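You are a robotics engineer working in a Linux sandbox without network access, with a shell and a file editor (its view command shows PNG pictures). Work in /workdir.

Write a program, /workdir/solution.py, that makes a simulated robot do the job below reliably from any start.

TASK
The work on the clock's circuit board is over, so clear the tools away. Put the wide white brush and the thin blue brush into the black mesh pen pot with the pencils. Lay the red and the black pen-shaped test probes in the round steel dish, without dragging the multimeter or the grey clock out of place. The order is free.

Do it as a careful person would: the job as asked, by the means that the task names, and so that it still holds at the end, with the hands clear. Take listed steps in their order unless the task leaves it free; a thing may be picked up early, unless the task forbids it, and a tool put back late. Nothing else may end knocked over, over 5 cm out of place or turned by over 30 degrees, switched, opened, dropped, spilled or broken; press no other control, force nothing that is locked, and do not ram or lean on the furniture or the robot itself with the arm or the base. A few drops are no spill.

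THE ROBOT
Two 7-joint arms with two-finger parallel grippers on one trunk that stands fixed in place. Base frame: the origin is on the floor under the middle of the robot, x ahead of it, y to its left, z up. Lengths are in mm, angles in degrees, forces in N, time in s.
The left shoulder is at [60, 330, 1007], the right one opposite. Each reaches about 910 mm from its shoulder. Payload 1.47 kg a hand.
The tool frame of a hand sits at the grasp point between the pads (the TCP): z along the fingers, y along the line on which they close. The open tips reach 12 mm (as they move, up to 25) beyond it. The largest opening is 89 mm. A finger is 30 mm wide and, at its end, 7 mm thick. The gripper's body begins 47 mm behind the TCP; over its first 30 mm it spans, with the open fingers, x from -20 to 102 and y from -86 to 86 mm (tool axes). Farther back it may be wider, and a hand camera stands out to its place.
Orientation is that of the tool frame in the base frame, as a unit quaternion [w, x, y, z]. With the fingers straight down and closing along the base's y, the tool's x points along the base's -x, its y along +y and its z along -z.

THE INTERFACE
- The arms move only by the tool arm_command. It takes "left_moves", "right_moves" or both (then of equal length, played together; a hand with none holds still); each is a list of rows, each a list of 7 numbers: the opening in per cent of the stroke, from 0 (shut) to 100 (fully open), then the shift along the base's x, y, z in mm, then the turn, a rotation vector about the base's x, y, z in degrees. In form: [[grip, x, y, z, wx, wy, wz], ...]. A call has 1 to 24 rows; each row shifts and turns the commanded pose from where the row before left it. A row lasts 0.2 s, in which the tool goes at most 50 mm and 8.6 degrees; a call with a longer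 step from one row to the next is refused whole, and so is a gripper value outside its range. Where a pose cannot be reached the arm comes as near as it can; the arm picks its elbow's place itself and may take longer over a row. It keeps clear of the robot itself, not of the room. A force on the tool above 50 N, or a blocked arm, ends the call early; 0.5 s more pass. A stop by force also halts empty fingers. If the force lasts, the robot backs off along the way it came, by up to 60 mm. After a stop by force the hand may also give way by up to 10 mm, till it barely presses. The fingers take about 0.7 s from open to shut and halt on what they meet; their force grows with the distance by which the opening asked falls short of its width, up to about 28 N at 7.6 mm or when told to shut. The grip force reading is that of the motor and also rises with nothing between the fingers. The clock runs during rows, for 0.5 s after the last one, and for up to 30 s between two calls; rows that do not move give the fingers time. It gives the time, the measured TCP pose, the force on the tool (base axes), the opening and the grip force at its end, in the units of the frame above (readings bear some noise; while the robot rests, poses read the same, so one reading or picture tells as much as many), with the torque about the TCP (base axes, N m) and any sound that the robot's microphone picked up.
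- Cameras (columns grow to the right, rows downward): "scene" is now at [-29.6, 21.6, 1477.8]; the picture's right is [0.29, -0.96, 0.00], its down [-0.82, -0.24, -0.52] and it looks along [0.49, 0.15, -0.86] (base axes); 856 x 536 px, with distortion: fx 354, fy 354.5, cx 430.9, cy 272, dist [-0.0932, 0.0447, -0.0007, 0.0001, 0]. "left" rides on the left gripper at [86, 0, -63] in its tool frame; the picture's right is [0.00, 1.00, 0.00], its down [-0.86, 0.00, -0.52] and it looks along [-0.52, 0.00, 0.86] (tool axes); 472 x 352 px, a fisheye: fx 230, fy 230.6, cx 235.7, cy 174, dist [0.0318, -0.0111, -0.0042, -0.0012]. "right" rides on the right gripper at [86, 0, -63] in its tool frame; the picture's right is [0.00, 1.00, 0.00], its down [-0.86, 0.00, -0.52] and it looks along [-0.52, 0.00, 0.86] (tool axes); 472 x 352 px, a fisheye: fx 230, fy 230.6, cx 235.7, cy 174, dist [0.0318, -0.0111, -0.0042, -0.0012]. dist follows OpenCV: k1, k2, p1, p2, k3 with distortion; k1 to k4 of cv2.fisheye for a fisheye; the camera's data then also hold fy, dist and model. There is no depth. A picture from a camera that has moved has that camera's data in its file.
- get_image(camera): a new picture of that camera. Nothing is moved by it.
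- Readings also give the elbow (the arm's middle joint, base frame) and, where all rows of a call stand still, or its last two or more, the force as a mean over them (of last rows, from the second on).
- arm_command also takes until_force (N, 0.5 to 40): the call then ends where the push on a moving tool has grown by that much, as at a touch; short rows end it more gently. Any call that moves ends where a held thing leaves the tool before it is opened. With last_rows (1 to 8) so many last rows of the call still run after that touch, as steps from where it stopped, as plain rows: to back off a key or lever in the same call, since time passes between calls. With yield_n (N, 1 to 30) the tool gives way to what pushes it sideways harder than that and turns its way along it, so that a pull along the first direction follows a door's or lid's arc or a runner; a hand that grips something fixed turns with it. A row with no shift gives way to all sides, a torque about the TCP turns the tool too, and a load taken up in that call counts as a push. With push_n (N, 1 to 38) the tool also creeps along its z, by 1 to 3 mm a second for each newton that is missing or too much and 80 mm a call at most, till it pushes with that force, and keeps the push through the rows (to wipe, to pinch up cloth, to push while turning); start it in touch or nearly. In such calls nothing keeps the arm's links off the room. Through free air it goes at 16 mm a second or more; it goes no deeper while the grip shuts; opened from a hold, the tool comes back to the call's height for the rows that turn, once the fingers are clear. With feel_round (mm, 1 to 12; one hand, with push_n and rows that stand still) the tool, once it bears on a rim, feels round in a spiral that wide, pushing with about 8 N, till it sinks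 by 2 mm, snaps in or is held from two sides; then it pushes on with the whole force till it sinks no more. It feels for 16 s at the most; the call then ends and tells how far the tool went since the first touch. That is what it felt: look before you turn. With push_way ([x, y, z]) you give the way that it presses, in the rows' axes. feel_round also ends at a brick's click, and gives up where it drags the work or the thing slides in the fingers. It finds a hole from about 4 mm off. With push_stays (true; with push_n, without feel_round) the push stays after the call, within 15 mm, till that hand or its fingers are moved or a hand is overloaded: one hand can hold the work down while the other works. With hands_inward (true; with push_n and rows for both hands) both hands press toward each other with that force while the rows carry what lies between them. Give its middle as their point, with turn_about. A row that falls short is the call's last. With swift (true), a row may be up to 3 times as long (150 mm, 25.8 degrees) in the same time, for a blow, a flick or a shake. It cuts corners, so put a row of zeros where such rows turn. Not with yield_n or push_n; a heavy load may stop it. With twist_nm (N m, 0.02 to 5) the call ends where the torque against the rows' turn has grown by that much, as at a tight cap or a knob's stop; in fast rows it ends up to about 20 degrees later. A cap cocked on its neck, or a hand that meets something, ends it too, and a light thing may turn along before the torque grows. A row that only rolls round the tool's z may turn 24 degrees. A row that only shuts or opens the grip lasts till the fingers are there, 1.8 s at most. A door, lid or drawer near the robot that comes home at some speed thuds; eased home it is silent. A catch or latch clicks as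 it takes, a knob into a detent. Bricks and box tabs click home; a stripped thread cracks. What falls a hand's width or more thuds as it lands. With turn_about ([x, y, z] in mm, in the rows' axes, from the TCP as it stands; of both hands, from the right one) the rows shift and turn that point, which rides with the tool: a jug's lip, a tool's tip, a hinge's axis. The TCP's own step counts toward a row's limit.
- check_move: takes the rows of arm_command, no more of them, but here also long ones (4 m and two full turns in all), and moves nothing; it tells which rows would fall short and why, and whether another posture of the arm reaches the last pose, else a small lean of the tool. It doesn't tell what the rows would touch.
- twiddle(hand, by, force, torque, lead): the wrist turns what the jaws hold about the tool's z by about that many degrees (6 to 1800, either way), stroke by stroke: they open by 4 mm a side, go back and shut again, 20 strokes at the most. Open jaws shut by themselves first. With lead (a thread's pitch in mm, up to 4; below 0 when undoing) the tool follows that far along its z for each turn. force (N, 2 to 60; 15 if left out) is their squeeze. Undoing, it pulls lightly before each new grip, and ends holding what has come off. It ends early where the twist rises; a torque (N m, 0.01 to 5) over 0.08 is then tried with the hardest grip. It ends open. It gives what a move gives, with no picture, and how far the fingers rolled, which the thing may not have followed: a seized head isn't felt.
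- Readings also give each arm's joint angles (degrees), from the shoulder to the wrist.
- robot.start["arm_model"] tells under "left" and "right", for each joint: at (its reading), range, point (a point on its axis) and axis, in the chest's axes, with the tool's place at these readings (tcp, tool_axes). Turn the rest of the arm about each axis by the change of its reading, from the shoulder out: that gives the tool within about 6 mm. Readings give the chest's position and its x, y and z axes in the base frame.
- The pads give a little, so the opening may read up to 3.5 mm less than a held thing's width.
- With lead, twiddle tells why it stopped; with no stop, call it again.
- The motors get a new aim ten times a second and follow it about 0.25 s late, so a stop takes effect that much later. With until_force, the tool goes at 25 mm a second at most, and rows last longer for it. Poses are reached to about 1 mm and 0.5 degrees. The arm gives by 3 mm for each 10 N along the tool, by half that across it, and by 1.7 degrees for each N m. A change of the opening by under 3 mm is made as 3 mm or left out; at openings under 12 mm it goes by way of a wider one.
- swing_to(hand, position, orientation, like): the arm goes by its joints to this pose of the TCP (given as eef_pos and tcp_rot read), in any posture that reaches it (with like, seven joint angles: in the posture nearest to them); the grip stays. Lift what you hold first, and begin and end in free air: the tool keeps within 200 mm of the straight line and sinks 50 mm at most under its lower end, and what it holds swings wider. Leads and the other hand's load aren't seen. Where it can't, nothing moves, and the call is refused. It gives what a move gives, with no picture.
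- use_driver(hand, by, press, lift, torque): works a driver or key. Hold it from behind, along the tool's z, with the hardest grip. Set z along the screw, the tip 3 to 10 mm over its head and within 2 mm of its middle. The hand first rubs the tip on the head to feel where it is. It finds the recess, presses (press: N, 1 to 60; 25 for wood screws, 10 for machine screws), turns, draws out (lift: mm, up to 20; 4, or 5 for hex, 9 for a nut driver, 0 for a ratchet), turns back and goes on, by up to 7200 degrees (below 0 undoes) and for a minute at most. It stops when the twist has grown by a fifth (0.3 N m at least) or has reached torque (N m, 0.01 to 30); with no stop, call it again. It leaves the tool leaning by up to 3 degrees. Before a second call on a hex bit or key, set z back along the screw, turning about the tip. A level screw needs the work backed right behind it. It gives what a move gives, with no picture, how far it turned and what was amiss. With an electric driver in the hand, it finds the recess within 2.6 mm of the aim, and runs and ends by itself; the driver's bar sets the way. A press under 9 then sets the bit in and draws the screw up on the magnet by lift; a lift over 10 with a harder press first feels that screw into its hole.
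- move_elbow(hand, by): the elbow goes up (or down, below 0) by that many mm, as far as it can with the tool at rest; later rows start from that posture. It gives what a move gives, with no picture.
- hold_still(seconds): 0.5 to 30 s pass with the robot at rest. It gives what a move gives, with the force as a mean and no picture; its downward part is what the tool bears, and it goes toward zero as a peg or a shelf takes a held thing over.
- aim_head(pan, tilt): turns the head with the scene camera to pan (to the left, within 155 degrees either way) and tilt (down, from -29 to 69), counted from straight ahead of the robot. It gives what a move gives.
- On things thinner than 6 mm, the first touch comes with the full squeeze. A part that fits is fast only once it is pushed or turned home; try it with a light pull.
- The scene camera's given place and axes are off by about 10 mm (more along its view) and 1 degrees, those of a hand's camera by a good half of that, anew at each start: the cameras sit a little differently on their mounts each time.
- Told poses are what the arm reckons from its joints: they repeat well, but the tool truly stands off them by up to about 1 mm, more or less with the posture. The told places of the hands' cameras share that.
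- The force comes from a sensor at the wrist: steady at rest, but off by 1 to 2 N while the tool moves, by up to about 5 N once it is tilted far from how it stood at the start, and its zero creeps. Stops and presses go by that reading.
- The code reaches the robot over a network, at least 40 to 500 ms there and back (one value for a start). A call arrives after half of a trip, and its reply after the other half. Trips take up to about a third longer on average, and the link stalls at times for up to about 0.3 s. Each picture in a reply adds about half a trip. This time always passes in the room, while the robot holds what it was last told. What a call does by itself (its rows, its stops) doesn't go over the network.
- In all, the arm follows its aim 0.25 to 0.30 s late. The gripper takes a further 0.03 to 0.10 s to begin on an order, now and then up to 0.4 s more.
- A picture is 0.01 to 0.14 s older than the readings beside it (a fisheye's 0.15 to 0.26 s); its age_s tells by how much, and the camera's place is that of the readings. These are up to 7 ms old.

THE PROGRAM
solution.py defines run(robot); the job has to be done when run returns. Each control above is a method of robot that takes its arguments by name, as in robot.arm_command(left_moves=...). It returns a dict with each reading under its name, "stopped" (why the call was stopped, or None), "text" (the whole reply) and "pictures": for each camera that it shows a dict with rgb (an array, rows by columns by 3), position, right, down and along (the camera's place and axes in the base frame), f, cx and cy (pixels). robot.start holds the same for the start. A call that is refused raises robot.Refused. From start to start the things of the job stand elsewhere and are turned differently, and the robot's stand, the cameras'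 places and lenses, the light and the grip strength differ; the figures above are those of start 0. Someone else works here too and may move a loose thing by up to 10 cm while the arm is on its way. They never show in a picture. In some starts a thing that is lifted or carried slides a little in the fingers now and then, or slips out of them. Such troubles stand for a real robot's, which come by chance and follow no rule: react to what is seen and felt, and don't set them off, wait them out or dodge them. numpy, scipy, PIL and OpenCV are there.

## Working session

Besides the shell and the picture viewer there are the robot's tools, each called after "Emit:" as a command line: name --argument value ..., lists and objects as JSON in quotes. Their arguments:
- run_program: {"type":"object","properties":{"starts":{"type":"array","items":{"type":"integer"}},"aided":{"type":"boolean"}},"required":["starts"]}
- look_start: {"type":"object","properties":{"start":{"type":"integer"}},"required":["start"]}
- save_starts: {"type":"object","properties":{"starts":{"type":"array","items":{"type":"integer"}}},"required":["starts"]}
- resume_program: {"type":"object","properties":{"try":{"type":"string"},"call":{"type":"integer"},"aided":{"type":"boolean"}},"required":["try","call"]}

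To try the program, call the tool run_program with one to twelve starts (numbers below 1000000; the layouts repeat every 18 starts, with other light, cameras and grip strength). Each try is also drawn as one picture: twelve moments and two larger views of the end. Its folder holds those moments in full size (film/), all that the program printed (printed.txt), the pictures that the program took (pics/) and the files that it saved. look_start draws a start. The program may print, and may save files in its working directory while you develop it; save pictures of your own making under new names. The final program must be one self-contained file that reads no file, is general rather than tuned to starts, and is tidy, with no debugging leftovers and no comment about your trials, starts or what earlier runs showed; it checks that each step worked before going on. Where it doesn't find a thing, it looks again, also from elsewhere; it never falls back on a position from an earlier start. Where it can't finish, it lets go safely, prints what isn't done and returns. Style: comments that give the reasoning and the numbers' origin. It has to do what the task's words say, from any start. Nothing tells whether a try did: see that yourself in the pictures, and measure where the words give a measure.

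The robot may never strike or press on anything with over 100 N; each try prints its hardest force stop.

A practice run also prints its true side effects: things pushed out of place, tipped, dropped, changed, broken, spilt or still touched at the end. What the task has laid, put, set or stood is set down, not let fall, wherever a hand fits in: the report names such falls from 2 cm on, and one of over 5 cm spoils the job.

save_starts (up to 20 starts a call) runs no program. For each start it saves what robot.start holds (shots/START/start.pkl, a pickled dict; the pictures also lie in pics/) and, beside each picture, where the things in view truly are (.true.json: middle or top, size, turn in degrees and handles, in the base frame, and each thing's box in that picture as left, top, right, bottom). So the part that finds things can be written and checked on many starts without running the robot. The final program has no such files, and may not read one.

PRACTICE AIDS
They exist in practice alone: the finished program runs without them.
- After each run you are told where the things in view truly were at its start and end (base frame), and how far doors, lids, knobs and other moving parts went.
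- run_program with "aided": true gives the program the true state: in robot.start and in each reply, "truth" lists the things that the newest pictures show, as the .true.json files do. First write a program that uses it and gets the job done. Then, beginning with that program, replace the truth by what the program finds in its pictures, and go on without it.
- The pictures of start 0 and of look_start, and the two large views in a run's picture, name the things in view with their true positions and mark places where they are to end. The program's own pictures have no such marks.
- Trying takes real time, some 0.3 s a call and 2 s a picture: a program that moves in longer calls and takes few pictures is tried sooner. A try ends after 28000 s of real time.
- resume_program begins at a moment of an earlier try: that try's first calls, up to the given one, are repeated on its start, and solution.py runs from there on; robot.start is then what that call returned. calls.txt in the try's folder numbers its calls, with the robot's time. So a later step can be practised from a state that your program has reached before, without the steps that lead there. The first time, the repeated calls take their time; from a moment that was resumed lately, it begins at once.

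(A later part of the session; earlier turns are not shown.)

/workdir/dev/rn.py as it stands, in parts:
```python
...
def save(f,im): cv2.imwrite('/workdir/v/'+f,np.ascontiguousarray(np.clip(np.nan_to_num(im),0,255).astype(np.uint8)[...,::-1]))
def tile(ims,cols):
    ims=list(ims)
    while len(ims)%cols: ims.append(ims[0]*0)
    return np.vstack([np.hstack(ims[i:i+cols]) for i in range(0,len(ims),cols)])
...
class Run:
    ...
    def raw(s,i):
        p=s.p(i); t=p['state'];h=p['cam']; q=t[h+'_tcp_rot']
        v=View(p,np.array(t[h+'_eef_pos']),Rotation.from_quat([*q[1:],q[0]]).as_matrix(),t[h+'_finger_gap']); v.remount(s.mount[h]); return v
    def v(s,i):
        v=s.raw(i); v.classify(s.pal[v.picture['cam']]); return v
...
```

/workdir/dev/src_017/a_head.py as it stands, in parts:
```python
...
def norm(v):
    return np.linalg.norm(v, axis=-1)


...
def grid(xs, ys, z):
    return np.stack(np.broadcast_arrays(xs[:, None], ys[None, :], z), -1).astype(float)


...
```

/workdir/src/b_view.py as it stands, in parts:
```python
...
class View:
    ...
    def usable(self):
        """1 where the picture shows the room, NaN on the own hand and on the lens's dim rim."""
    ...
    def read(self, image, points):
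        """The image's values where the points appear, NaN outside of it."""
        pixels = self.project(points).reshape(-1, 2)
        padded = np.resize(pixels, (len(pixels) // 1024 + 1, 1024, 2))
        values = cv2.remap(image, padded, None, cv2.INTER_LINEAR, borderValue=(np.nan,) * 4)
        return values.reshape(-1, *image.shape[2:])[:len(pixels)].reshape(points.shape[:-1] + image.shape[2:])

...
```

View /workdir/v/a.png

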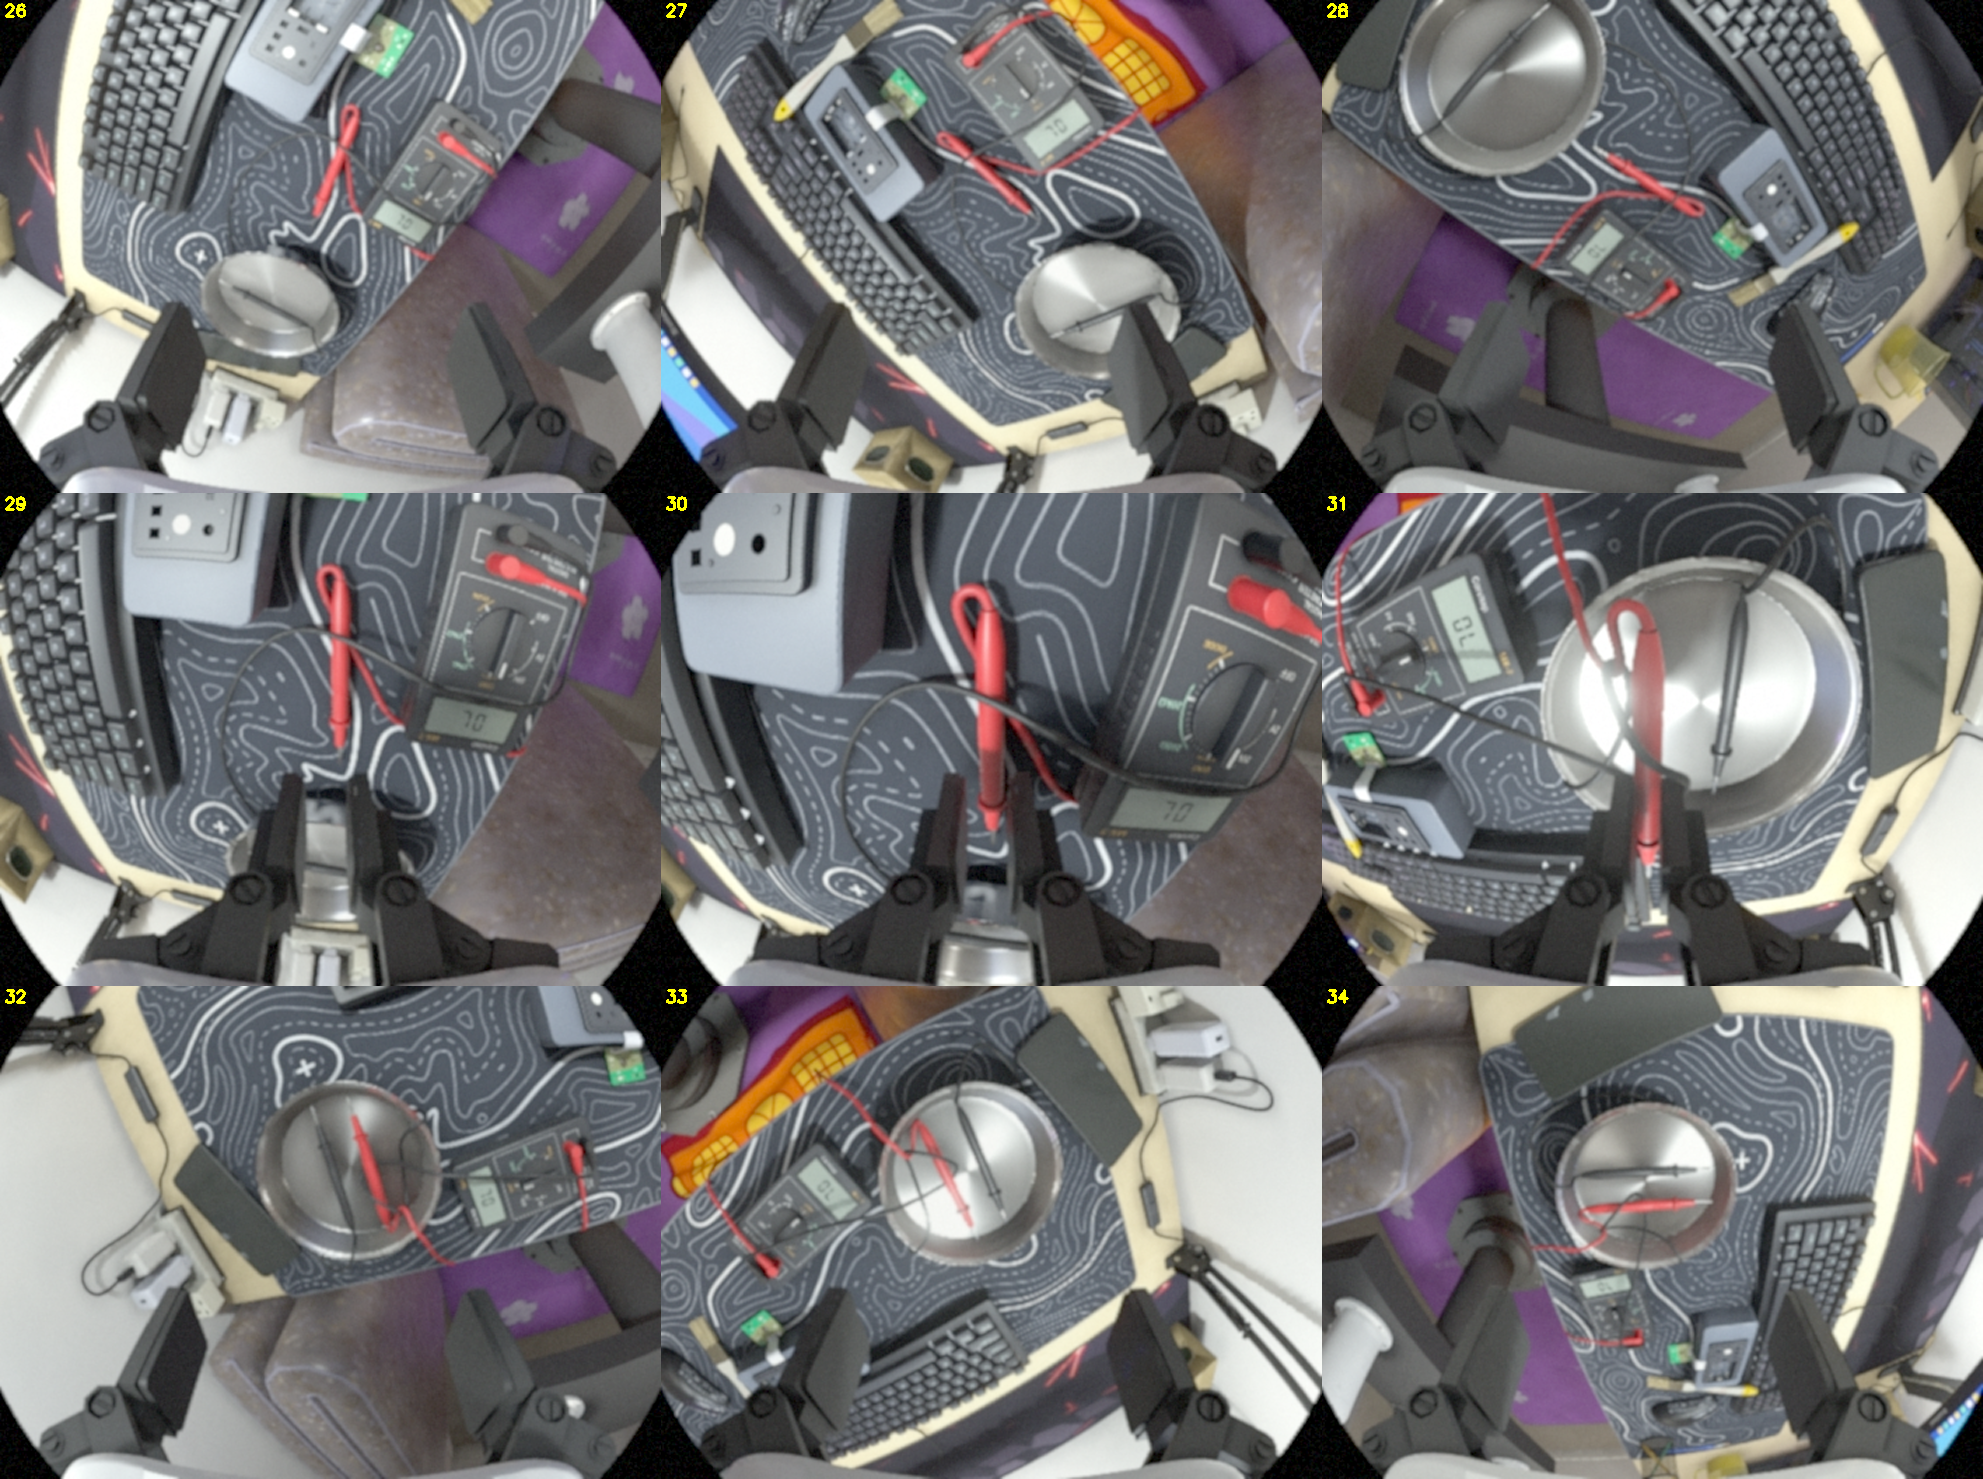

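```bash
cd /workdir; cat dev/y6.py; cat dev/y5.py; cat dev/rn.py; ls runs | tr '\n' ' '
```

```text
exec(open('/workdir/dev/rn.py').read())
ims=[]
for name in sys.argv[2:]:
    R=Run(name); V=[R.raw(i) for i in map(int,sys.argv[1].split(','))]
    ck=[t for v in V for t in v.picture['truth'] if 'alarm' in t['name']][0]['centre']
    P=grid(np.arange(ck[0]-240,ck[0]+140,0.9),np.arange(ck[1]-30,ck[1]+370,0.9),758.)
    v=V[0]; im=v.read(v.rgb*v.usable()[...,None],P)
    for v in V[1:]: im=np.where(np.isnan(im),v.read(v.rgb*v.usable()[...,None],P),im)
    im=np.nan_to_num(im); im=np.clip(255*(im/np.percentile(im,85)*0.5)**0.75,0,255).astype(np.uint8).copy()
    cv2.putText(im,f"{int(name.split('start')[1])%18}",(4,20),0,0.8,(255,255,0),2)
    ims.append(im[:420,:440])
save('a.png',tile(ims,4))
exec(open('/workdir/dev/rn.py').read())
names=sys.argv[1:]
ims=[]
for name in names:
    R=Run(name); L=R.log.split('\n')
    k=[i for i,l in enumerate(L) if 'seen red probe' in l]
    if not k: continue
    i=[int(re.search(r'look p(\d+)',l).group(1)) for l in L[:k[0]] if 'look p' in l][-1]
    grip=[l for l in L[:k[0]] if 'choose_grip' in l][-1]; pos=np.array(re.search(r's -?\d+ \[([^\]]*)\]',grip).group(1).split(),float)
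    gap=[re.search(r'gap ([\d.]+)',l).group(1) for l in L[k[0]:] if ' jaws ' in l][0]
    v=R.raw(i); t=[t for t in v.picture['truth'] if 'probe' in t['name']]; c=min((np.array(x['centre']) for x in t),key=lambda c:norm(c[:2]-pos[:2]))
    P=grid(np.arange(c[0]-110,c[0]+50,0.6),np.arange(c[1]-70,c[1]+110,0.6),761.)
    im=np.nan_to_num(255*(v.read(v.rgb,P)/255)**0.6).astype(np.uint8).copy()
    for dy in(-15,15): 
        u=int((pos[1]+dy-P[0,0,1])/0.6); cv2.line(im,(u,int((pos[0]-20-P[0,0,0])/.6)),(u,int((pos[0]+20-P[0,0,0])/.6)),(0,255,0),1)
    cv2.putText(im,f"{int(name.split('start')[1])%18} gap {gap} c{re.search(r'grip (\d+)',grip).group(1)}",(4,16),0,0.55,(255,255,0),2)
    ims.append(im[:266,:300])
save('a.png',tile(ims,6))
import sys,glob,pickle,os,time,re; sys.path.insert(0,'/workdir/dev')
for f in sorted(glob.glob('/workdir/src/[a-z]_*.py')): exec(compile(open(f).read(),f,'exec'))
np.set_printoptions(suppress=True,precision=2,linewidth=220)
def save(f,im): cv2.imwrite('/workdir/v/'+f,np.ascontiguousarray(np.clip(np.nan_to_num(im),0,255).astype(np.uint8)[...,::-1]))
def tile(ims,cols):
    ims=list(ims)
    while len(ims)%cols: ims.append(ims[0]*0)
    return np.vstack([np.hstack(ims[i:i+cols]) for i in range(0,len(ims),cols)])
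def g3(m,a=255,b=0): return np.dstack([np.nan_to_num(m*a+b,nan=90),np.nan_to_num(m*a+b),np.nan_to_num(m*a+b)])
def st(s): return 'None' if s is None else f'{s.shape.name} {np.round(s.centre,1)} {np.round(s.axis*100).astype(int)} sc {s.score:.2f}'
class Run:
    def __init__(s,name):
        s.d=glob.glob(f'/workdir/runs/{name}*')[0] if '_' not in name else f'/workdir/runs/{name}'
        s.files=sorted(glob.glob(s.d+'/p[0-9]*.pkl')); s.log=open(s.d+'/log.txt').read()
        s.floor=float(re.search(r'survey floor ([\d.]+)',s.log).group(1)); s.pal={}; s.mount={}
        s.nsurvey=len(re.findall(r'look p',s.log[:s.log.index('survey floor')]))
        for h in('right','left'):
            mine=[i for i,f in enumerate(s.files) if h in f]; later=[i for i in mine if i>=s.nsurvey]
            s.mount[h]=s.p(later[0])['mount'] if later else np.zeros(6)
            V=[s.raw(i) for i in mine if i<s.nsurvey]
            s.pal[h]=Palette(V,grid(np.arange(490,800,3),np.arange(-260,580,3),s.floor).reshape(-1,3))
    def p(s,i): return pickle.load(open(s.files[i],'rb'))
    def raw(s,i):
        p=s.p(i); t=p['state'];h=p['cam']; q=t[h+'_tcp_rot']
        v=View(p,np.array(t[h+'_eef_pos']),Rotation.from_quat([*q[1:],q[0]]).as_matrix(),t[h+'_finger_gap']); v.remount(s.mount[h]); return v
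    def v(s,i):
        v=s.raw(i); v.classify(s.pal[v.picture['cam']]); return v
    def truth(s,i,name): return [t for t in s.p(i)['truth'] if name in t['name']]
def crop(v,im,c,half=60,sc=3):
    u=v.project(np.array(c,float)); M=np.float32([[sc,0,half*sc-u[0]*sc],[0,sc,half*sc-u[1]*sc]])
    return cv2.warpAffine(np.nan_to_num(im).astype(np.float32),M,(int(2*half*sc),)*2,flags=cv2.INTER_CUBIC)

class FakeRobot:
    def __init__(s,start): s.start=pickle.load(open(f'/workdir/shots/{start%18}/start.pkl','rb'))
def load(R,sf):
    """A Job in the dumped state."""
    start=int(re.search(r'start(\d+)',R.d).group(1)); J=Job(FakeRobot(start)); S=pickle.load(open(R.d+'/'+sf,'rb'))
    J.desk.__dict__.update(S['desk']); J.desk.field=None
    by={s.name:s for s in (*HANDLING,*PENCILS)}
    J.desk.sticks={by[k]:Stick(by[k],*v,0.8) for k,v in S['sticks'].items()}
    for h,a in S['arms'].items():
        held=a.pop('held'); J.arms[h].__dict__.update(a); J.arms[h].held=held and Stick(by[held[0]],*held[1:])
    return J
002_start0 003_start0 004_start1 004_start5 005_start0 005_start2 005_start3 005_start4 005_start6 005_start7 005_start8 005_start9 006_start10 006_start11 006_start12 006_start13 006_start14 006_start15 006_start16 006_start17 007_start0 008_start0 009_start1 009_start2 009_start3 009_start4 009_start5 009_start6 010_start10 010_start7 010_start8 010_start9 011_start1 011_start7 012_start0 013_start10 013_start11 013_start12 013_start8 014_start11 015_start10 016_start29 016_start31 016_start32 016_start33 016_start34 016_start35 017_start36 017_start37 017_start38 017_start39 017_start40 017_start41 017_start42 017_start43 017_start44 017_start45 017_start46 017_start48 018_start45 019_start45 020_start40 020_start46 020_start47 020_start50 020_start58 020_start59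 021_start58 022_start58 
```

```bash
cd /workdir; cat src/b_view.py src/c_find.py
```

```text
# ---------------------------------------------------------------------------------- pictures

class View:
    """One picture of a hand camera, with a map per colour of how well each pixel fits it."""

    def __init__(self, picture, tcp, tool, gap):
        self.picture, self.tcp, self.tool, self.gap = picture, tcp, tool, gap
        self.rgb = picture["rgb"].astype(np.float32)
        self.maps = {}
        self.remount(np.zeros(6))

    def remount(self, mount):
        """Correct the told place of the camera by a shift and a turn in its own axes."""
        told = np.array([self.picture[k] for k in ("right", "down", "along")])
        self.position = self.picture["position"] + mount[:3] @ told
        self.axes = Rotation.from_rotvec(mount[3:6], degrees=True).as_matrix() @ told

    def project(self, points):
        p = self.picture
        x = ((points - self.position) @ self.axes.T).astype(np.float32)
        r = np.hypot(x[..., 0], x[..., 1]) + 1e-6
        angle = np.minimum(np.arctan2(r, x[..., 2]), 1.6)
        scale = angle * np.polyval(np.float32([*p["dist"][3::-1], 1]), angle * angle) / r
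        return x[..., :2] * scale[..., None] * np.float32([p["f"], p["fy"]]) + np.float32([p["cx"], p["cy"]])

    def on_plane(self, pixels, z):
        p = self.picture
        lens = np.array([[p["f"], 0, p["cx"]], [0, p["fy"], p["cy"]], [0, 0, 1]])
        xy = cv2.fisheye.undistortPoints(pixels.reshape(-1, 1, 2).astype(float), lens, np.array(p["dist"], float))
        rays = np.c_[xy[:, 0], np.ones(len(xy))] @ self.axes
        return self.position + rays * ((z - self.position[2]) / rays[:, 2:])

    def usable(self):
        """1 where the picture shows the room, NaN on the own hand and on the lens's dim rim."""
        rows, columns = self.rgb.shape[:2]
        hidden = np.zeros((rows, columns), np.uint8)
        steps = np.array(list(product(np.linspace(0, 1, 4), repeat=3)))
        for low, high in hand_boxes(self.gap)[:-2]:
            pixels = self.project(self.tcp + (low + steps * (high - low)) @ self.tool.T)
            cv2.fillConvexPoly(hidden, cv2.convexHull(pixels.astype(np.int32)), 1)
        hidden = cv2.dilate(hidden, np.ones((9, 9), np.uint8))
        v, u = np.ogrid[:rows, :columns]
        rim = np.hypot(u - self.picture["cx"], v - self.picture["cy"]) > 1.03 * self.picture["f"]
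        return np.where((hidden > 0) | rim, np.nan, 1).astype(np.float32)

    def read(self, image, points):
        """The image's values where the points appear, NaN outside of it."""
        pixels = self.project(points).reshape(-1, 2)
        padded = np.resize(pixels, (len(pixels) // 1024 + 1, 1024, 2))
        values = cv2.remap(image, padded, None, cv2.INTER_LINEAR, borderValue=(np.nan,) * 4)
        return values.reshape(-1, *image.shape[2:])[:len(pixels)].reshape(points.shape[:-1] + image.shape[2:])

    def sample(self, colour, points):
        return self.read(self.maps[colour], points)

    def tones(self, gains):
        """Brightness, brightness without the mat's thin white lines, and excess of blue."""
        rgb = blur(self.rgb * gains, 0.9)
        light = rgb.mean(2)
        ground = blur(cv2.morphologyEx(light, cv2.MORPH_OPEN, np.ones((7, 7))), 1.0)
        return light, ground, rgb[..., 2] - rgb[..., :2].mean(2)

    def classify(self, palette):
        """Colours are judged against the mat's, which takes out the light and the colour cast."""
        r, g, b = np.log(blur(self.rgb * palette.gains, 0.6) + 4).transpose(2, 0, 1)
        light, ground, blue = self.tones(palette.gains)
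        usable = self.usable()
        # Black plastic is as dark as the mat, but has only half of its blue tinge: 0 on the mat
        # and on its lines, about 1 on the plastic, 2 on anything plain grey or white.
        dull = (palette.tinge(light, ground) - blue) / (0.11 * ground + 1)
        spots = self.read(np.dstack([ground, dull]) * usable[..., None], palette.spots)
        matlike = np.abs(spots[:, 1]) < 0.5
        level = np.median(spots[matlike, 0]) if matlike.sum() > 300 else palette.level
        maps = {"red": ramp(r - g, 0.3, 0.7) * ramp(r - b, 0.2, 0.5),
                "blue": ramp(b - r, 0.42, 0.75) * ramp(g - r, 0.0, 0.12),
                "yellow": ramp(g - b, 0.12, 0.35) * ramp(r - g, -0.05, 0.03) * ramp(r - g, 0.75, 0.55),
                "green": ramp(g - r, 0.12, 0.35) * ramp(g - b, -0.05, 0.05),
                "white": (ramp(light / level, 1.0, 1.8) * ramp(np.abs(r - b - 0.08), 0.3, 0.18)
                          * np.maximum(ramp(dull, 0.8, 1.4), ramp(light / level, 2.8, 3.4))),
                "glint": ramp(light / (ground + 1), 1.1, 1.8),
                "dull": np.clip(dull, -0.5, 1.5),
                "not mat": np.clip(dull, -0.5, 1.2),
                "light": np.log(blur(self.rgb.mean(2), 0.6) + 10)}
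        coloured = np.maximum.reduce([maps[c] for c in ("red", "yellow", "green")])
        maps["black"] = maps["not mat"] * (1 - coloured) * ramp(ground / level, 2.8, 2.0)
        maps["dark"] = maps["not mat"] * ramp(light / level, 3.0, 1.8)
        maps["mat"] = blur(ramp(np.abs(dull), 0.7, 0.3) * ramp(ground / level, 1.9, 1.5), 1.0)
        # A lead is red, or a thin black line that is neither one of the mat's nor a red thing's fringe.
        line = (np.clip(maps["black"], 0, 1) * ramp(light / (ground + 1), 1.35, 1.1)
                * (1 - cv2.dilate(maps["red"], np.ones((5, 5)))))
        maps["lead"] = np.maximum(cv2.morphologyEx(line, cv2.MORPH_TOPHAT, np.ones((9, 9))), 0.6 * maps["red"])
        self.maps = {name: (image * usable).astype(np.float32) for name, image in maps.items()}

    def without(self, stick, margin, colour, value):
        """A colour's map in which a stick, if one is given, and a margin round it have this value."""
        image = self.maps[colour].copy()
        if stick:
            ends = self.project(stick.line()[[0, -1]]).round().astype(int).tolist()
            width = 2 * (stick.shape.half_width + margin) * self.picture["f"] / norm(stick.centre - self.position)
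            cv2.line(image, *ends, value, int(width) + 1)
        return image

    def disc(self, centre, radius):
        """The pixels that a level disc covers."""
        outline = self.project(centre + radius * heading(np.arange(0, 360, 10.0)))
        return cv2.fillPoly(np.zeros(self.rgb.shape[:2], np.uint8), [outline.astype(np.int32)], 1) > 0

    def mark_dish(self, dish):
        """On steel the black probe is told by being darker than what is round it, not by its tinge."""
        light = np.log(blur(self.rgb.max(2), 0.8) + 10)
        size = 2 * int(11 * self.picture["f"] / norm(dish - self.position)) + 3
        # Opening takes the highlight off the probe, closing then takes the probe off the steel.
        light = cv2.morphologyEx(light, cv2.MORPH_OPEN, np.ones((5, 5)))
        steel = cv2.morphologyEx(light, cv2.MORPH_CLOSE, cv2.getStructuringElement(cv2.MORPH_ELLIPSE, (size, size)))
        dark = ramp(steel - light, 0.08, 0.4) * (1 - self.maps["red"])
        # The dish's wall is a dark band itself, so nothing is concluded there.
        whole = self.disc(dish + UP * DISH_HEIGHT, DISH_RADIUS + 3) | self.disc(dish, DISH_FLOOR_RADIUS + 6)
        floor = self.disc(dish + UP * DISH_FLOOR, DISH_FLOOR_RADIUS - 2) & self.disc(dish + UP * DISH_HEIGHT, DISH_RADIUS - 3)
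        self.maps["black"][whole] = self.maps["not mat"][whole] = np.where(floor, dark, np.nan)[whole]


class Palette:
    """How the mat looks to one camera, learnt from the desk's middle, most of which it covers."""

    def __init__(self, views, spots):
        self.spots = spots
        seen = np.vstack([v.read(blur(v.rgb, 1.5) * v.usable()[..., None], spots) for v in views])
        seen = seen[np.isfinite(seen[:, 1])]
        dark = seen[seen[:, 1] < np.percentile(seen[:, 1], 60)]
        chroma = np.log((dark[:, ::2] + 1) / (dark[:, 1:2] + 1))
        # Among the dark things the mat is the bluer cluster.
        blueness = chroma[:, 1] - chroma[:, 0]
        middle = np.median(chroma[blueness > np.percentile(blueness, 55)], 0)
        for _ in range(5):
            middle = chroma[norm(chroma - middle) < 0.05].mean(0)
        # With the mat's log(R/G) at -0.08 and its log(B/G) at 0.19, white things come out white.
        self.gains = np.exp([-0.08 - middle[0], 0, 0.19 - middle[1]]).astype(np.float32)
        tones = np.vstack([v.read(np.dstack(v.tones(self.gains)) * v.usable()[..., None], spots) for v in views])
        light, ground, blue = tones[np.isfinite(tones[:, 0])].T
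        self.level = np.median(ground[np.abs(blue / (ground + 1) - 0.25) < 0.05])
        self.weights = np.array([0.24, 0.1, 0.0])
        for width in (0.07, 0.05, 0.05):
            mat = (np.abs(blue - self.tinge(light, ground)) < width * (ground + 5)) & (ground < 1.5 * self.level)
            terms = np.c_[ground, light - ground, np.ones_like(light)]
            self.weights = np.linalg.lstsq(terms[mat], blue[mat], rcond=None)[0]

    def tinge(self, light, ground):
        """The excess of blue that the mat would have at this brightness."""
        a, b, c = self.weights.astype(np.float32)
        return a * ground + b * (light - ground) + c


def match_patches(views, plane, reach):
    """Pixel pairs that show the same bit of the mat, found on views laid flat onto the plane."""
    half, flat, pairs = 20, [], []
    for view in views:
        grey = view.read(np.log(view.rgb.mean(2) + 20) * view.usable(), plane)
        steep = norm(plane - view.position) < 1.6 * (view.position[2] - plane[0, 0, 2])
        good = (np.isfinite(grey) & steep).astype(np.uint8)
        grey = np.nan_to_num(grey, nan=np.nanmean(grey))
        good = cv2.erode(good, np.ones((2 * half + 1,) * 2, np.uint8), borderValue=0)
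        # The keyboard has more corners than the mat, and its keys would pass for the plane.
        good[cv2.blur(np.nan_to_num(view.sample("mat", plane)), (2 * half + 1,) * 2) < 0.6] = 0
        good[:half + reach] = good[-half - reach - 1:] = good[:, :half + reach] = good[:, -half - reach - 1:] = 0
        flat.append((blur(grey, 0.8) - blur(grey, 4), good))
    for i, j in combinations(range(len(views)), 2):
        corners = cv2.goodFeaturesToTrack(flat[i][0], 80, 0.01, 18, mask=flat[i][1] & flat[j][1], blockSize=15)
        found = []
        for u, v in [] if corners is None else corners[:, 0].astype(int):
            wide = half + reach
            fit = cv2.matchTemplate(flat[j][0][v - wide:v + wide + 1, u - wide:u + wide + 1],
                                    flat[i][0][v - half:v + half + 1, u - half:u + half + 1], cv2.TM_CCOEFF_NORMED)
            _, best, _, (du, dv) = cv2.minMaxLoc(fit)
            if best > 0.7 and 0 < min(du, dv) and max(du, dv) < 2 * reach:
                peak = [d - reach + (a - c) / (2 * (a - 2 * b + c) - 1e-9)
                        for d, (a, b, c) in ((dv, fit[dv - 1:dv + 2, du]), (du, fit[dv, du - 1:du + 2]))]
                found.append((plane[v, u], plane[v, u] + [*peak, 0]))
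        if found:
            here, there = np.array(found).transpose(1, 0, 2)
            pairs.append((views[i], views[i].project(here), views[j], views[j].project(there)))
    return pairs


def calibrate(views, xs, ys, floor):
    """The camera's mount and the mat's height at which all views agree on the mat's pattern.

    Returns both, and the median disagreement that is left (infinite with too few matches).
    """
    def errors(x):
        for view in views:
            view.remount(x)
        apart = [(a.on_plane(pa, x[6]) - b.on_plane(pb, x[6]))[:, :2].ravel() for a, pa, b, pb in pairs]
        # The mount is off by some 5 mm, more along the view, and half a degree, as the description has it.
        return np.concatenate(apart + [x[:3] / [5, 5, 10], x[3:6] / 0.5])

    x = np.r_[np.zeros(6), floor]
    for reach, noise in ((32, 1.5), (12, 1.0), (6, 0.6)):
        for view in views:
            view.remount(x)
        pairs = match_patches(views, grid(xs, ys, x[6]), reach)
        if sum(len(pair[1]) for pair in pairs) < 25:
            return np.zeros(6), floor, np.inf
        x = least_squares(errors, x, loss="cauchy", f_scale=noise).x
    return x[:6], x[6], np.median(norm(errors(x)[:-6].reshape(-1, 2)))


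# ---------------------------------------------------------------------------------- finding things

NOT_BESIDE = {"black": "not mat"}     # black only tells where plain mat lies on both sides


def seen_by(views, colour, points):
    """One row of samples per view."""
    return np.array([view.sample(colour, points) for view in views])


def stick_scores(shape, views, centres, axes):
    """For each pose, how much more the parts show their colours than their flanks do.

    Returns the scores and, per pose, in how many views the whole stick is seen (a fraction).
    """
    total, weight, trust = 0.0, 0.0, 1.0
    sideways = [unit(np.cross(axes, centres - view.position)) for view in views]
    # Colour bleeds by a pixel or two, hence the flanks lie three pixels outside.
    margins = [3 * norm(centres.mean(0) - view.position) / view.picture["f"] for view in views]
    for part, (start, end, half, colour) in enumerate(shape.parts):
        along = np.linspace(start, end, int((end - start) / 4) + 2)
        line = centres[:, None] + along[:, None] * axes[:, None]
        points = [line[:, :, None] + np.c_[[0, -0.9 * half, 0.9 * half, -half - margin, half + margin]] * side[:, None, None]
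                  for side, margin in zip(sideways, margins)]
        values = np.array([np.concatenate([view.sample(colour, p[:, :, :3]),
                                           view.sample(NOT_BESIDE.get(colour, colour), p[:, :, 3:])], -1)
                           for view, p in zip(views, points)])
        seen = np.isfinite(values).all(-1)
        sums = np.where(seen[..., None], values, 0).sum(2)
        # The weaker edge and the stronger flank count: so the score peaks on the centre line, and
        # the border of a broad thing scores nothing.
        ridge = (0.6 * sums[..., 0] + 0.4 * sums[..., 1:3].min(-1)
                 - 0.75 * sums[..., 3:].max(-1) - 0.25 * sums[..., 3:].min(-1))
        total = total + ridge.sum(0) * (end - start) / len(along)
        weight = weight + seen.sum((0, 2)) * (end - start) / len(along)
        if part in shape.telling:
            trust = trust * (0.4 + 0.6 * ramp((ridge.sum(0) + 0.3) / (seen.sum((0, 2)) + 1), 0, 0.3))
    length = sum(end - start for start, end, _, _ in shape.parts)
    cover = weight / length
    for start, end, colour in shape.gaps:
        line = centres[:, None] + np.linspace(start, end, 5)[:, None] * axes[:, None]
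        total = total - 0.6 * (end - start) * np.nansum(seen_by(views, colour, line), (0, 2)) / 5
    # What is mostly hidden must not win on the strength of a few pixels.
    return trust * total / (length * np.maximum(cover, 0.5 * len(views))), cover


def refine(guess, views, directions, spread, ground=None, slide=True):
    """Move both ends of a stick along the given directions till it fits best (cross-entropy search).

    The ends stay on or above the ground, a function that gives its height at points.
    """
    shape, random = guess.shape, np.random.default_rng(0)
    directions = np.array(directions, float)
    ends = guess.line()[[0, -1]]

    def poses(x):
        moved = ends + x[:, :1, None] * guess.axis + x[:, 1:].reshape(len(x), 2, -1) @ directions
        if ground:
            moved[..., 2] = np.maximum(moved[..., 2], ground(moved) + shape.half_height)
        return moved.mean(1), unit(moved[:, 1] - moved[:, 0])

    mean = np.zeros(1 + 2 * len(directions))
    scatter = spread ** 2 * np.diag([4.0 if slide else 1e-6] + [1.0] * (len(mean) - 1))
    for _ in range(5 + 2 * len(mean)):
        x = mean + random.standard_normal((70, len(mean))) @ np.linalg.cholesky(scatter).T
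        steps = x[np.argsort(stick_scores(shape, views, *poses(x))[0])[-12:]] - mean
        mean, scatter = mean + steps.mean(0), 0.6 * steps.T @ steps / len(steps) + 0.3 * scatter
    centre, axis = poses(mean[None])
    return Stick(shape, centre[0], axis[0], stick_scores(shape, views, centre, axis)[0][0])


def best_of(shape, views, centres, axes, count):
    """The best of many poses, leaving out those that nearly repeat a better one."""
    scores = np.concatenate([stick_scores(shape, views, centres[i:i + 500], axes[i:i + 500])[0]
                             for i in range(0, len(centres), 500)])
    sticks = []
    for i in np.argsort(-scores)[:60 * count]:
        stick = Stick(shape, centres[i], axes[i], scores[i])
        if len(sticks) < count and all(stick.apart(other) > 15 for other in sticks):
            sticks.append(stick)
    return sticks


def find_lying(shape, views, ground, bears, xs, ys):
    """Search a grid of 2 mm for a stick that lies on the ground or on the clutter.

    The function bears tells in which poses a stick could be at rest.
    """
    floor = np.min(ground(grid(xs, ys, 0)))
    start, end, half, colour = shape.parts[0]
    u = grid(*[np.arange(-(end - start) / 2 - 8, (end - start) / 2 + 9, 2.0)] * 2, 0)
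    u -= u.mean((0, 1))
    centres, axes = [], []
    for height in (shape.half_height, 16, 28, 40):
        plane = grid(xs, ys, floor + height)
        flat, beside = [(np.nansum(v, 0) / np.maximum(np.isfinite(v).sum(0), 0.5 * len(views))).astype(np.float32)
                        for v in (seen_by(views, c, plane) for c in (colour, NOT_BESIDE.get(colour, colour)))]
        best, angles = np.full(flat.shape, -1.0), np.zeros(flat.shape)
        for angle in range(0, 180, 6):
            along, across = np.abs(u @ heading(angle)) < (end - start) / 2, u @ heading(angle + 90)
            bands = [along * np.exp(-((across - offset) / width) ** 2)
                     for offset, width in ((0, 0.7 * half + 1), (half + 5.5, 2), (-half - 5.5, 2))]
            middle, left, right = [cv2.filter2D(image, -1, band / band.sum())
                                   for image, band in zip((flat, beside, beside), bands)]
            ridge = middle - np.maximum(left, right)
            angles[ridge > best] = angle
            best = np.maximum(best, ridge)
        peaks = np.argwhere(best == cv2.dilate(best, np.ones((7, 7))))
        for i, j in sorted(peaks, key=lambda peak: -best[tuple(peak)])[:8]:
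            for sign, shift, slope in product((1, -1), (-24, -12, 0, 12, 24), (-0.2, 0, 0.2) if height > 10 else (0,)):
                axes.append(unit(sign * heading(angles[i, j]) + slope * UP))
                centres.append(plane[i, j] + (shift - (start + end) / 2) * axes[-1])
    centres, axes = np.array(centres), np.array(axes)
    borne = bears(shape, centres, axes)
    if not borne.any():
        return Stick(shape, centres[0], axes[0])
    best = max((settle(guess, views, ground, bears) for guess in best_of(shape, views, centres[borne], axes[borne], 3)),
               key=lambda stick: stick.score)
    # The line is the easy part; where the stick ends on it, and which way it points, is tried anew.
    line = best.at(np.arange(-40.0, 41, 4))
    again = [best_of(shape, views, line, np.tile(sign * best.axis, (len(line), 1)), 1)[0] for sign in (1, -1)]
    return max([settle(guess, views, ground, bears) for guess in again] + [best], key=lambda stick: stick.score)


def settle(guess, views, ground, bears):
    """Refine a guess both as lying on the ground, which is far likelier, and as raised off it."""
    shape, across = guess.shape, unit(np.cross(UP, guess.axis))
    raised = refine(guess, views, [across, UP], 4, ground)
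    ends = raised.line()[[0, -1]]
    if (ends[:, 2] - ground(ends)).max() < shape.half_height + 4:    # less than the views can tell
        guess, raised.score = raised, 0.0
    sunk = Stick(shape, guess.centre * [1, 1, 0], unit(guess.axis * [1, 1, 0]))
    flat = refine(sunk, views, [across], 3, ground)
    for stick in (flat, raised):
        stick.score *= bears(shape, stick.centre, stick.axis)
    return raised if 0.88 * raised.score > flat.score else flat


def find_rolled(last, views, ground, bears):
    """Search round the pose in which a stick was let go; that it lies there counts as likelier."""
    across = unit(np.cross(UP, last.axis))
    centres = (last.at(np.arange(-12.0, 13, 4))[:, None] + np.arange(-24.0, 25, 2)[:, None] * across).reshape(-1, 3)
    stick = settle(best_of(last.shape, views, centres, np.tile(last.axis, (len(centres), 1)), 1)[0], views, ground, bears)
    stick.score *= 1.25
    return stick


def find_standing(shape, views, pot):
    """Search the poses in which a stick stands on the pot's floor and leans on or in its rim."""
    spots = np.vstack([heading(np.arange(0, 360, step)) * r for r, step in ((34, 12), (24, 20), (12, 45))])
    feet = np.repeat(pot + spots + UP * (POT_FLOOR + 2), len(spots), 0)
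    axes = unit(np.tile(pot + spots + UP * POT_HEIGHT, (len(spots), 1)) - feet)
    found = [refine(guess, views, np.eye(3)[:2], 3, slide=len(shape.parts) > 1)
             for guess in best_of(shape, views, feet + shape.half_length * axes, axes, 3)]
    return max(found, key=lambda stick: stick.score)


def find_raised(shape, views, ground, spot):
    """Search the space above a spot for a stick in any direction, as across or against the pot."""
    start, end, _, colour = shape.parts[0]
    space = spot + np.vstack([grid(*[np.arange(-140, 141, 4)] * 2, z).reshape(-1, 3) for z in range(10, 160, 4)])
    # Only points on the stick show its colour in all views; lines are drawn through pairs of them.
    samples = seen_by(views, colour, space)
    points = space[np.argsort(np.where(np.isnan(samples), -0.4, -samples).max(0) - mean_seen(samples, 0))[:150]]
    first, second = np.random.default_rng(0).choice(points, (2, 400))
    axes = unit(second - first + 1e-3)
    support = (norm(np.cross(points - first[:, None], axes[:, None])) < 5).sum(1)
    poses = [(first[i] + sign * axes[i] * (shift - (start + end) / 2), sign * axes[i])
             for i, sign, shift in product(np.argsort(-support)[:40], (1, -1), range(-60, 61, 12))]
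    centres, axes = map(np.array, zip(*poses))
    sunk = ground(centres) - (centres[:, 2] - shape.half_length * np.abs(axes[:, 2]))
    likely = sunk < max(8, sunk.min() + 1)
    return max((refine(guess, views, frame(guess.axis, heading(20.0) + UP).T[:2], 3, ground)
                for guess in best_of(shape, views, centres[likely], axes[likely], 2)), key=lambda stick: stick.score)


def best_place(score, spots, step):
    """The best of the spots, climbed from the eight best apart to a third of a millimetre."""
    values, results = score(spots), []
    for _ in range(8):
        place, fine = spots[np.argmax(values)], step
        values[norm(spots - place) < 2 * step] = -np.inf
        while fine > 0.4:
            fine /= 2
            near = place + grid(*[np.arange(-2, 3) * fine] * 2, 0).reshape(-1, 3)
            scores = score(near)
            place = near[np.argmax(scores)]
        results.append((scores.max(), place))
    return max(results, key=lambda result: result[0])


def rings(views, colour, spots, radii, height):
    """Samples on circles round each spot, by view, spot, bearing and radius."""
    offsets = heading(np.arange(0, 360, 12.0))[:, None] * np.array(radii, float)[:, None] + UP * height
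    return seen_by(views, colour, spots[:, None, None] + offsets)


def share(values):
    """The mean over views and bearings, lessened where under half of them are in view."""
    return np.nansum(values, (0, 2)) / np.maximum(np.isfinite(values).sum((0, 2)), 0.5 * values[:, 0].size)


def find_pot(views, floor, xs, ys):
    """The mesh is all but transparent; the solid floor disc and the wire of the rim are not.

    Their contrast is capped, so that it has to be there all round. The pencils tell the pot from
    other round things. Only green is theirs alone, but one or two views may see that one end on.
    """
    colours = ("green",) if len(views) > 2 else ("green", "yellow")
    near_pencil = [cv2.dilate(blur(np.nan_to_num(sum(view.maps[c] for c in colours)), 1), np.ones((41, 41)))
                   for view in views]

    def score(spots):
        disc = rings(views, "dark", spots, (20, POT_RADIUS - 5, POT_RADIUS + 4), POT_FLOOR)
        rim = rings(views, "dark", spots, (POT_RADIUS - 5, POT_RADIUS - 0.5, POT_RADIUS + 4), POT_HEIGHT)
        contrasts = disc[..., :2].mean(-1) - disc[..., 2], rim[..., 1] - rim[..., ::2].mean(-1)
        pencil = mean_seen(np.array([view.read(image, spots + UP * 70) for view, image in zip(views, near_pencil)]), 0)
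        return sum(share(np.tanh(1.5 * contrast)) for contrast in contrasts) * (0.15 + 0.35 * ramp(pencil, 0, 0.4))
    return best_place(score, grid(xs, ys, floor).reshape(-1, 3), xs[1] - xs[0])


def find_dish(views, floor, xs, ys):
    """Steel mirrors the room, so it may be bright or dark; but it is never as blue as the mat."""
    def score(spots):
        rim = rings(views, "dull", spots, (DISH_RADIUS - 12, DISH_RADIUS - 3, DISH_RADIUS + 3), DISH_HEIGHT)
        edge = rings(views, "light", spots, (DISH_RADIUS - 1.5, DISH_RADIUS + 1.5), DISH_HEIGHT)
        return (0.5 * share(rim[..., :2].mean(-1) - rim[..., 2])
                + 0.5 * share(np.minimum(np.abs(edge[..., 0] - edge[..., 1]), 0.6)))
    return best_place(score, grid(xs, ys, floor).reshape(-1, 3), xs[1] - xs[0])


def clutter_heights(views, floor, xs, ys, without=None):
    """How high things may stand on each cell: a point through which a view sees the mat is empty.

    Cells that fewer than two views show are NaN. One stick may be left out of the clutter.
    """
    images = [view.without(without, 3.5, "mat", 1.0) for view in views]
    heights = np.zeros((len(xs), len(ys)))
    for height in np.arange(4.0, CLUTTER_HEIGHT + 1, 4.0):
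        plane = grid(xs, ys, floor + height - 2)
        heights[np.max([np.nan_to_num(view.read(image, plane)) for view, image in zip(views, images)], 0) < 0.6] = height
    heights[np.isfinite(seen_by(views, "mat", grid(xs, ys, floor + 20))).sum(0) < 2] = np.nan
    return heights


def lead_traces(views, floor, xs, ys, without=None):
    """How surely a lead lies on each cell, or arches over it: two views must agree on the point."""
    images = [view.without(without, 0, "lead", 0.0) for view in views]
    samples = [[np.nan_to_num(view.read(image, grid(xs, ys, floor + height))) for view, image in zip(views, images)]
               for height in (2, 5, 8, 12)]
    return ramp(np.sort(samples, 1)[:, -2].max(0), 0.15, 0.45)
```

```bash
cd /workdir; cat > dev/y8.py <<'EOF'
exec(open('/workdir/dev/rn.py').read())
ims=[]
for name in sys.argv[1:]:
    R=Run(name); V=[R.raw(i) for i in range(6,12)]
    ck=[t for v in V for t in v.picture['truth'] if 'alarm' in t['name']][0]['centre']
    P=grid(np.arange(ck[0]-250,ck[0]+160,0.7),np.arange(ck[1]-40,ck[1]+410,0.7),757.)
    S=np.array([v.read(v.rgb*v.usable()[...,None],P) for v in V])
    D=np.array([norm(P-v.position) for v in V]); D[np.isnan(S[...,0])]=1e9
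    im=np.take_along_axis(S,D.argmin(0)[None,...,None],0)[0]
    im=np.nan_to_num(im); im=np.clip(255*(im/np.percentile(im,50)*0.33)**0.8,0,255).astype(np.uint8).copy()
    cv2.putText(im,f"{int(name.split('start')[1])%18}",(4,20),0,0.8,(255,255,0),2)
    ims.append(im[:580,:640][::-1,::-1] if 0 else im[:580,:640])
save('a.png',tile(ims,3))
EOF
python dev/y8.py 017_start36 017_start40 017_start41 020_start47 017_start48 020_start50 017_start44 016_start33 020_start46
```

```text
(no output)
```

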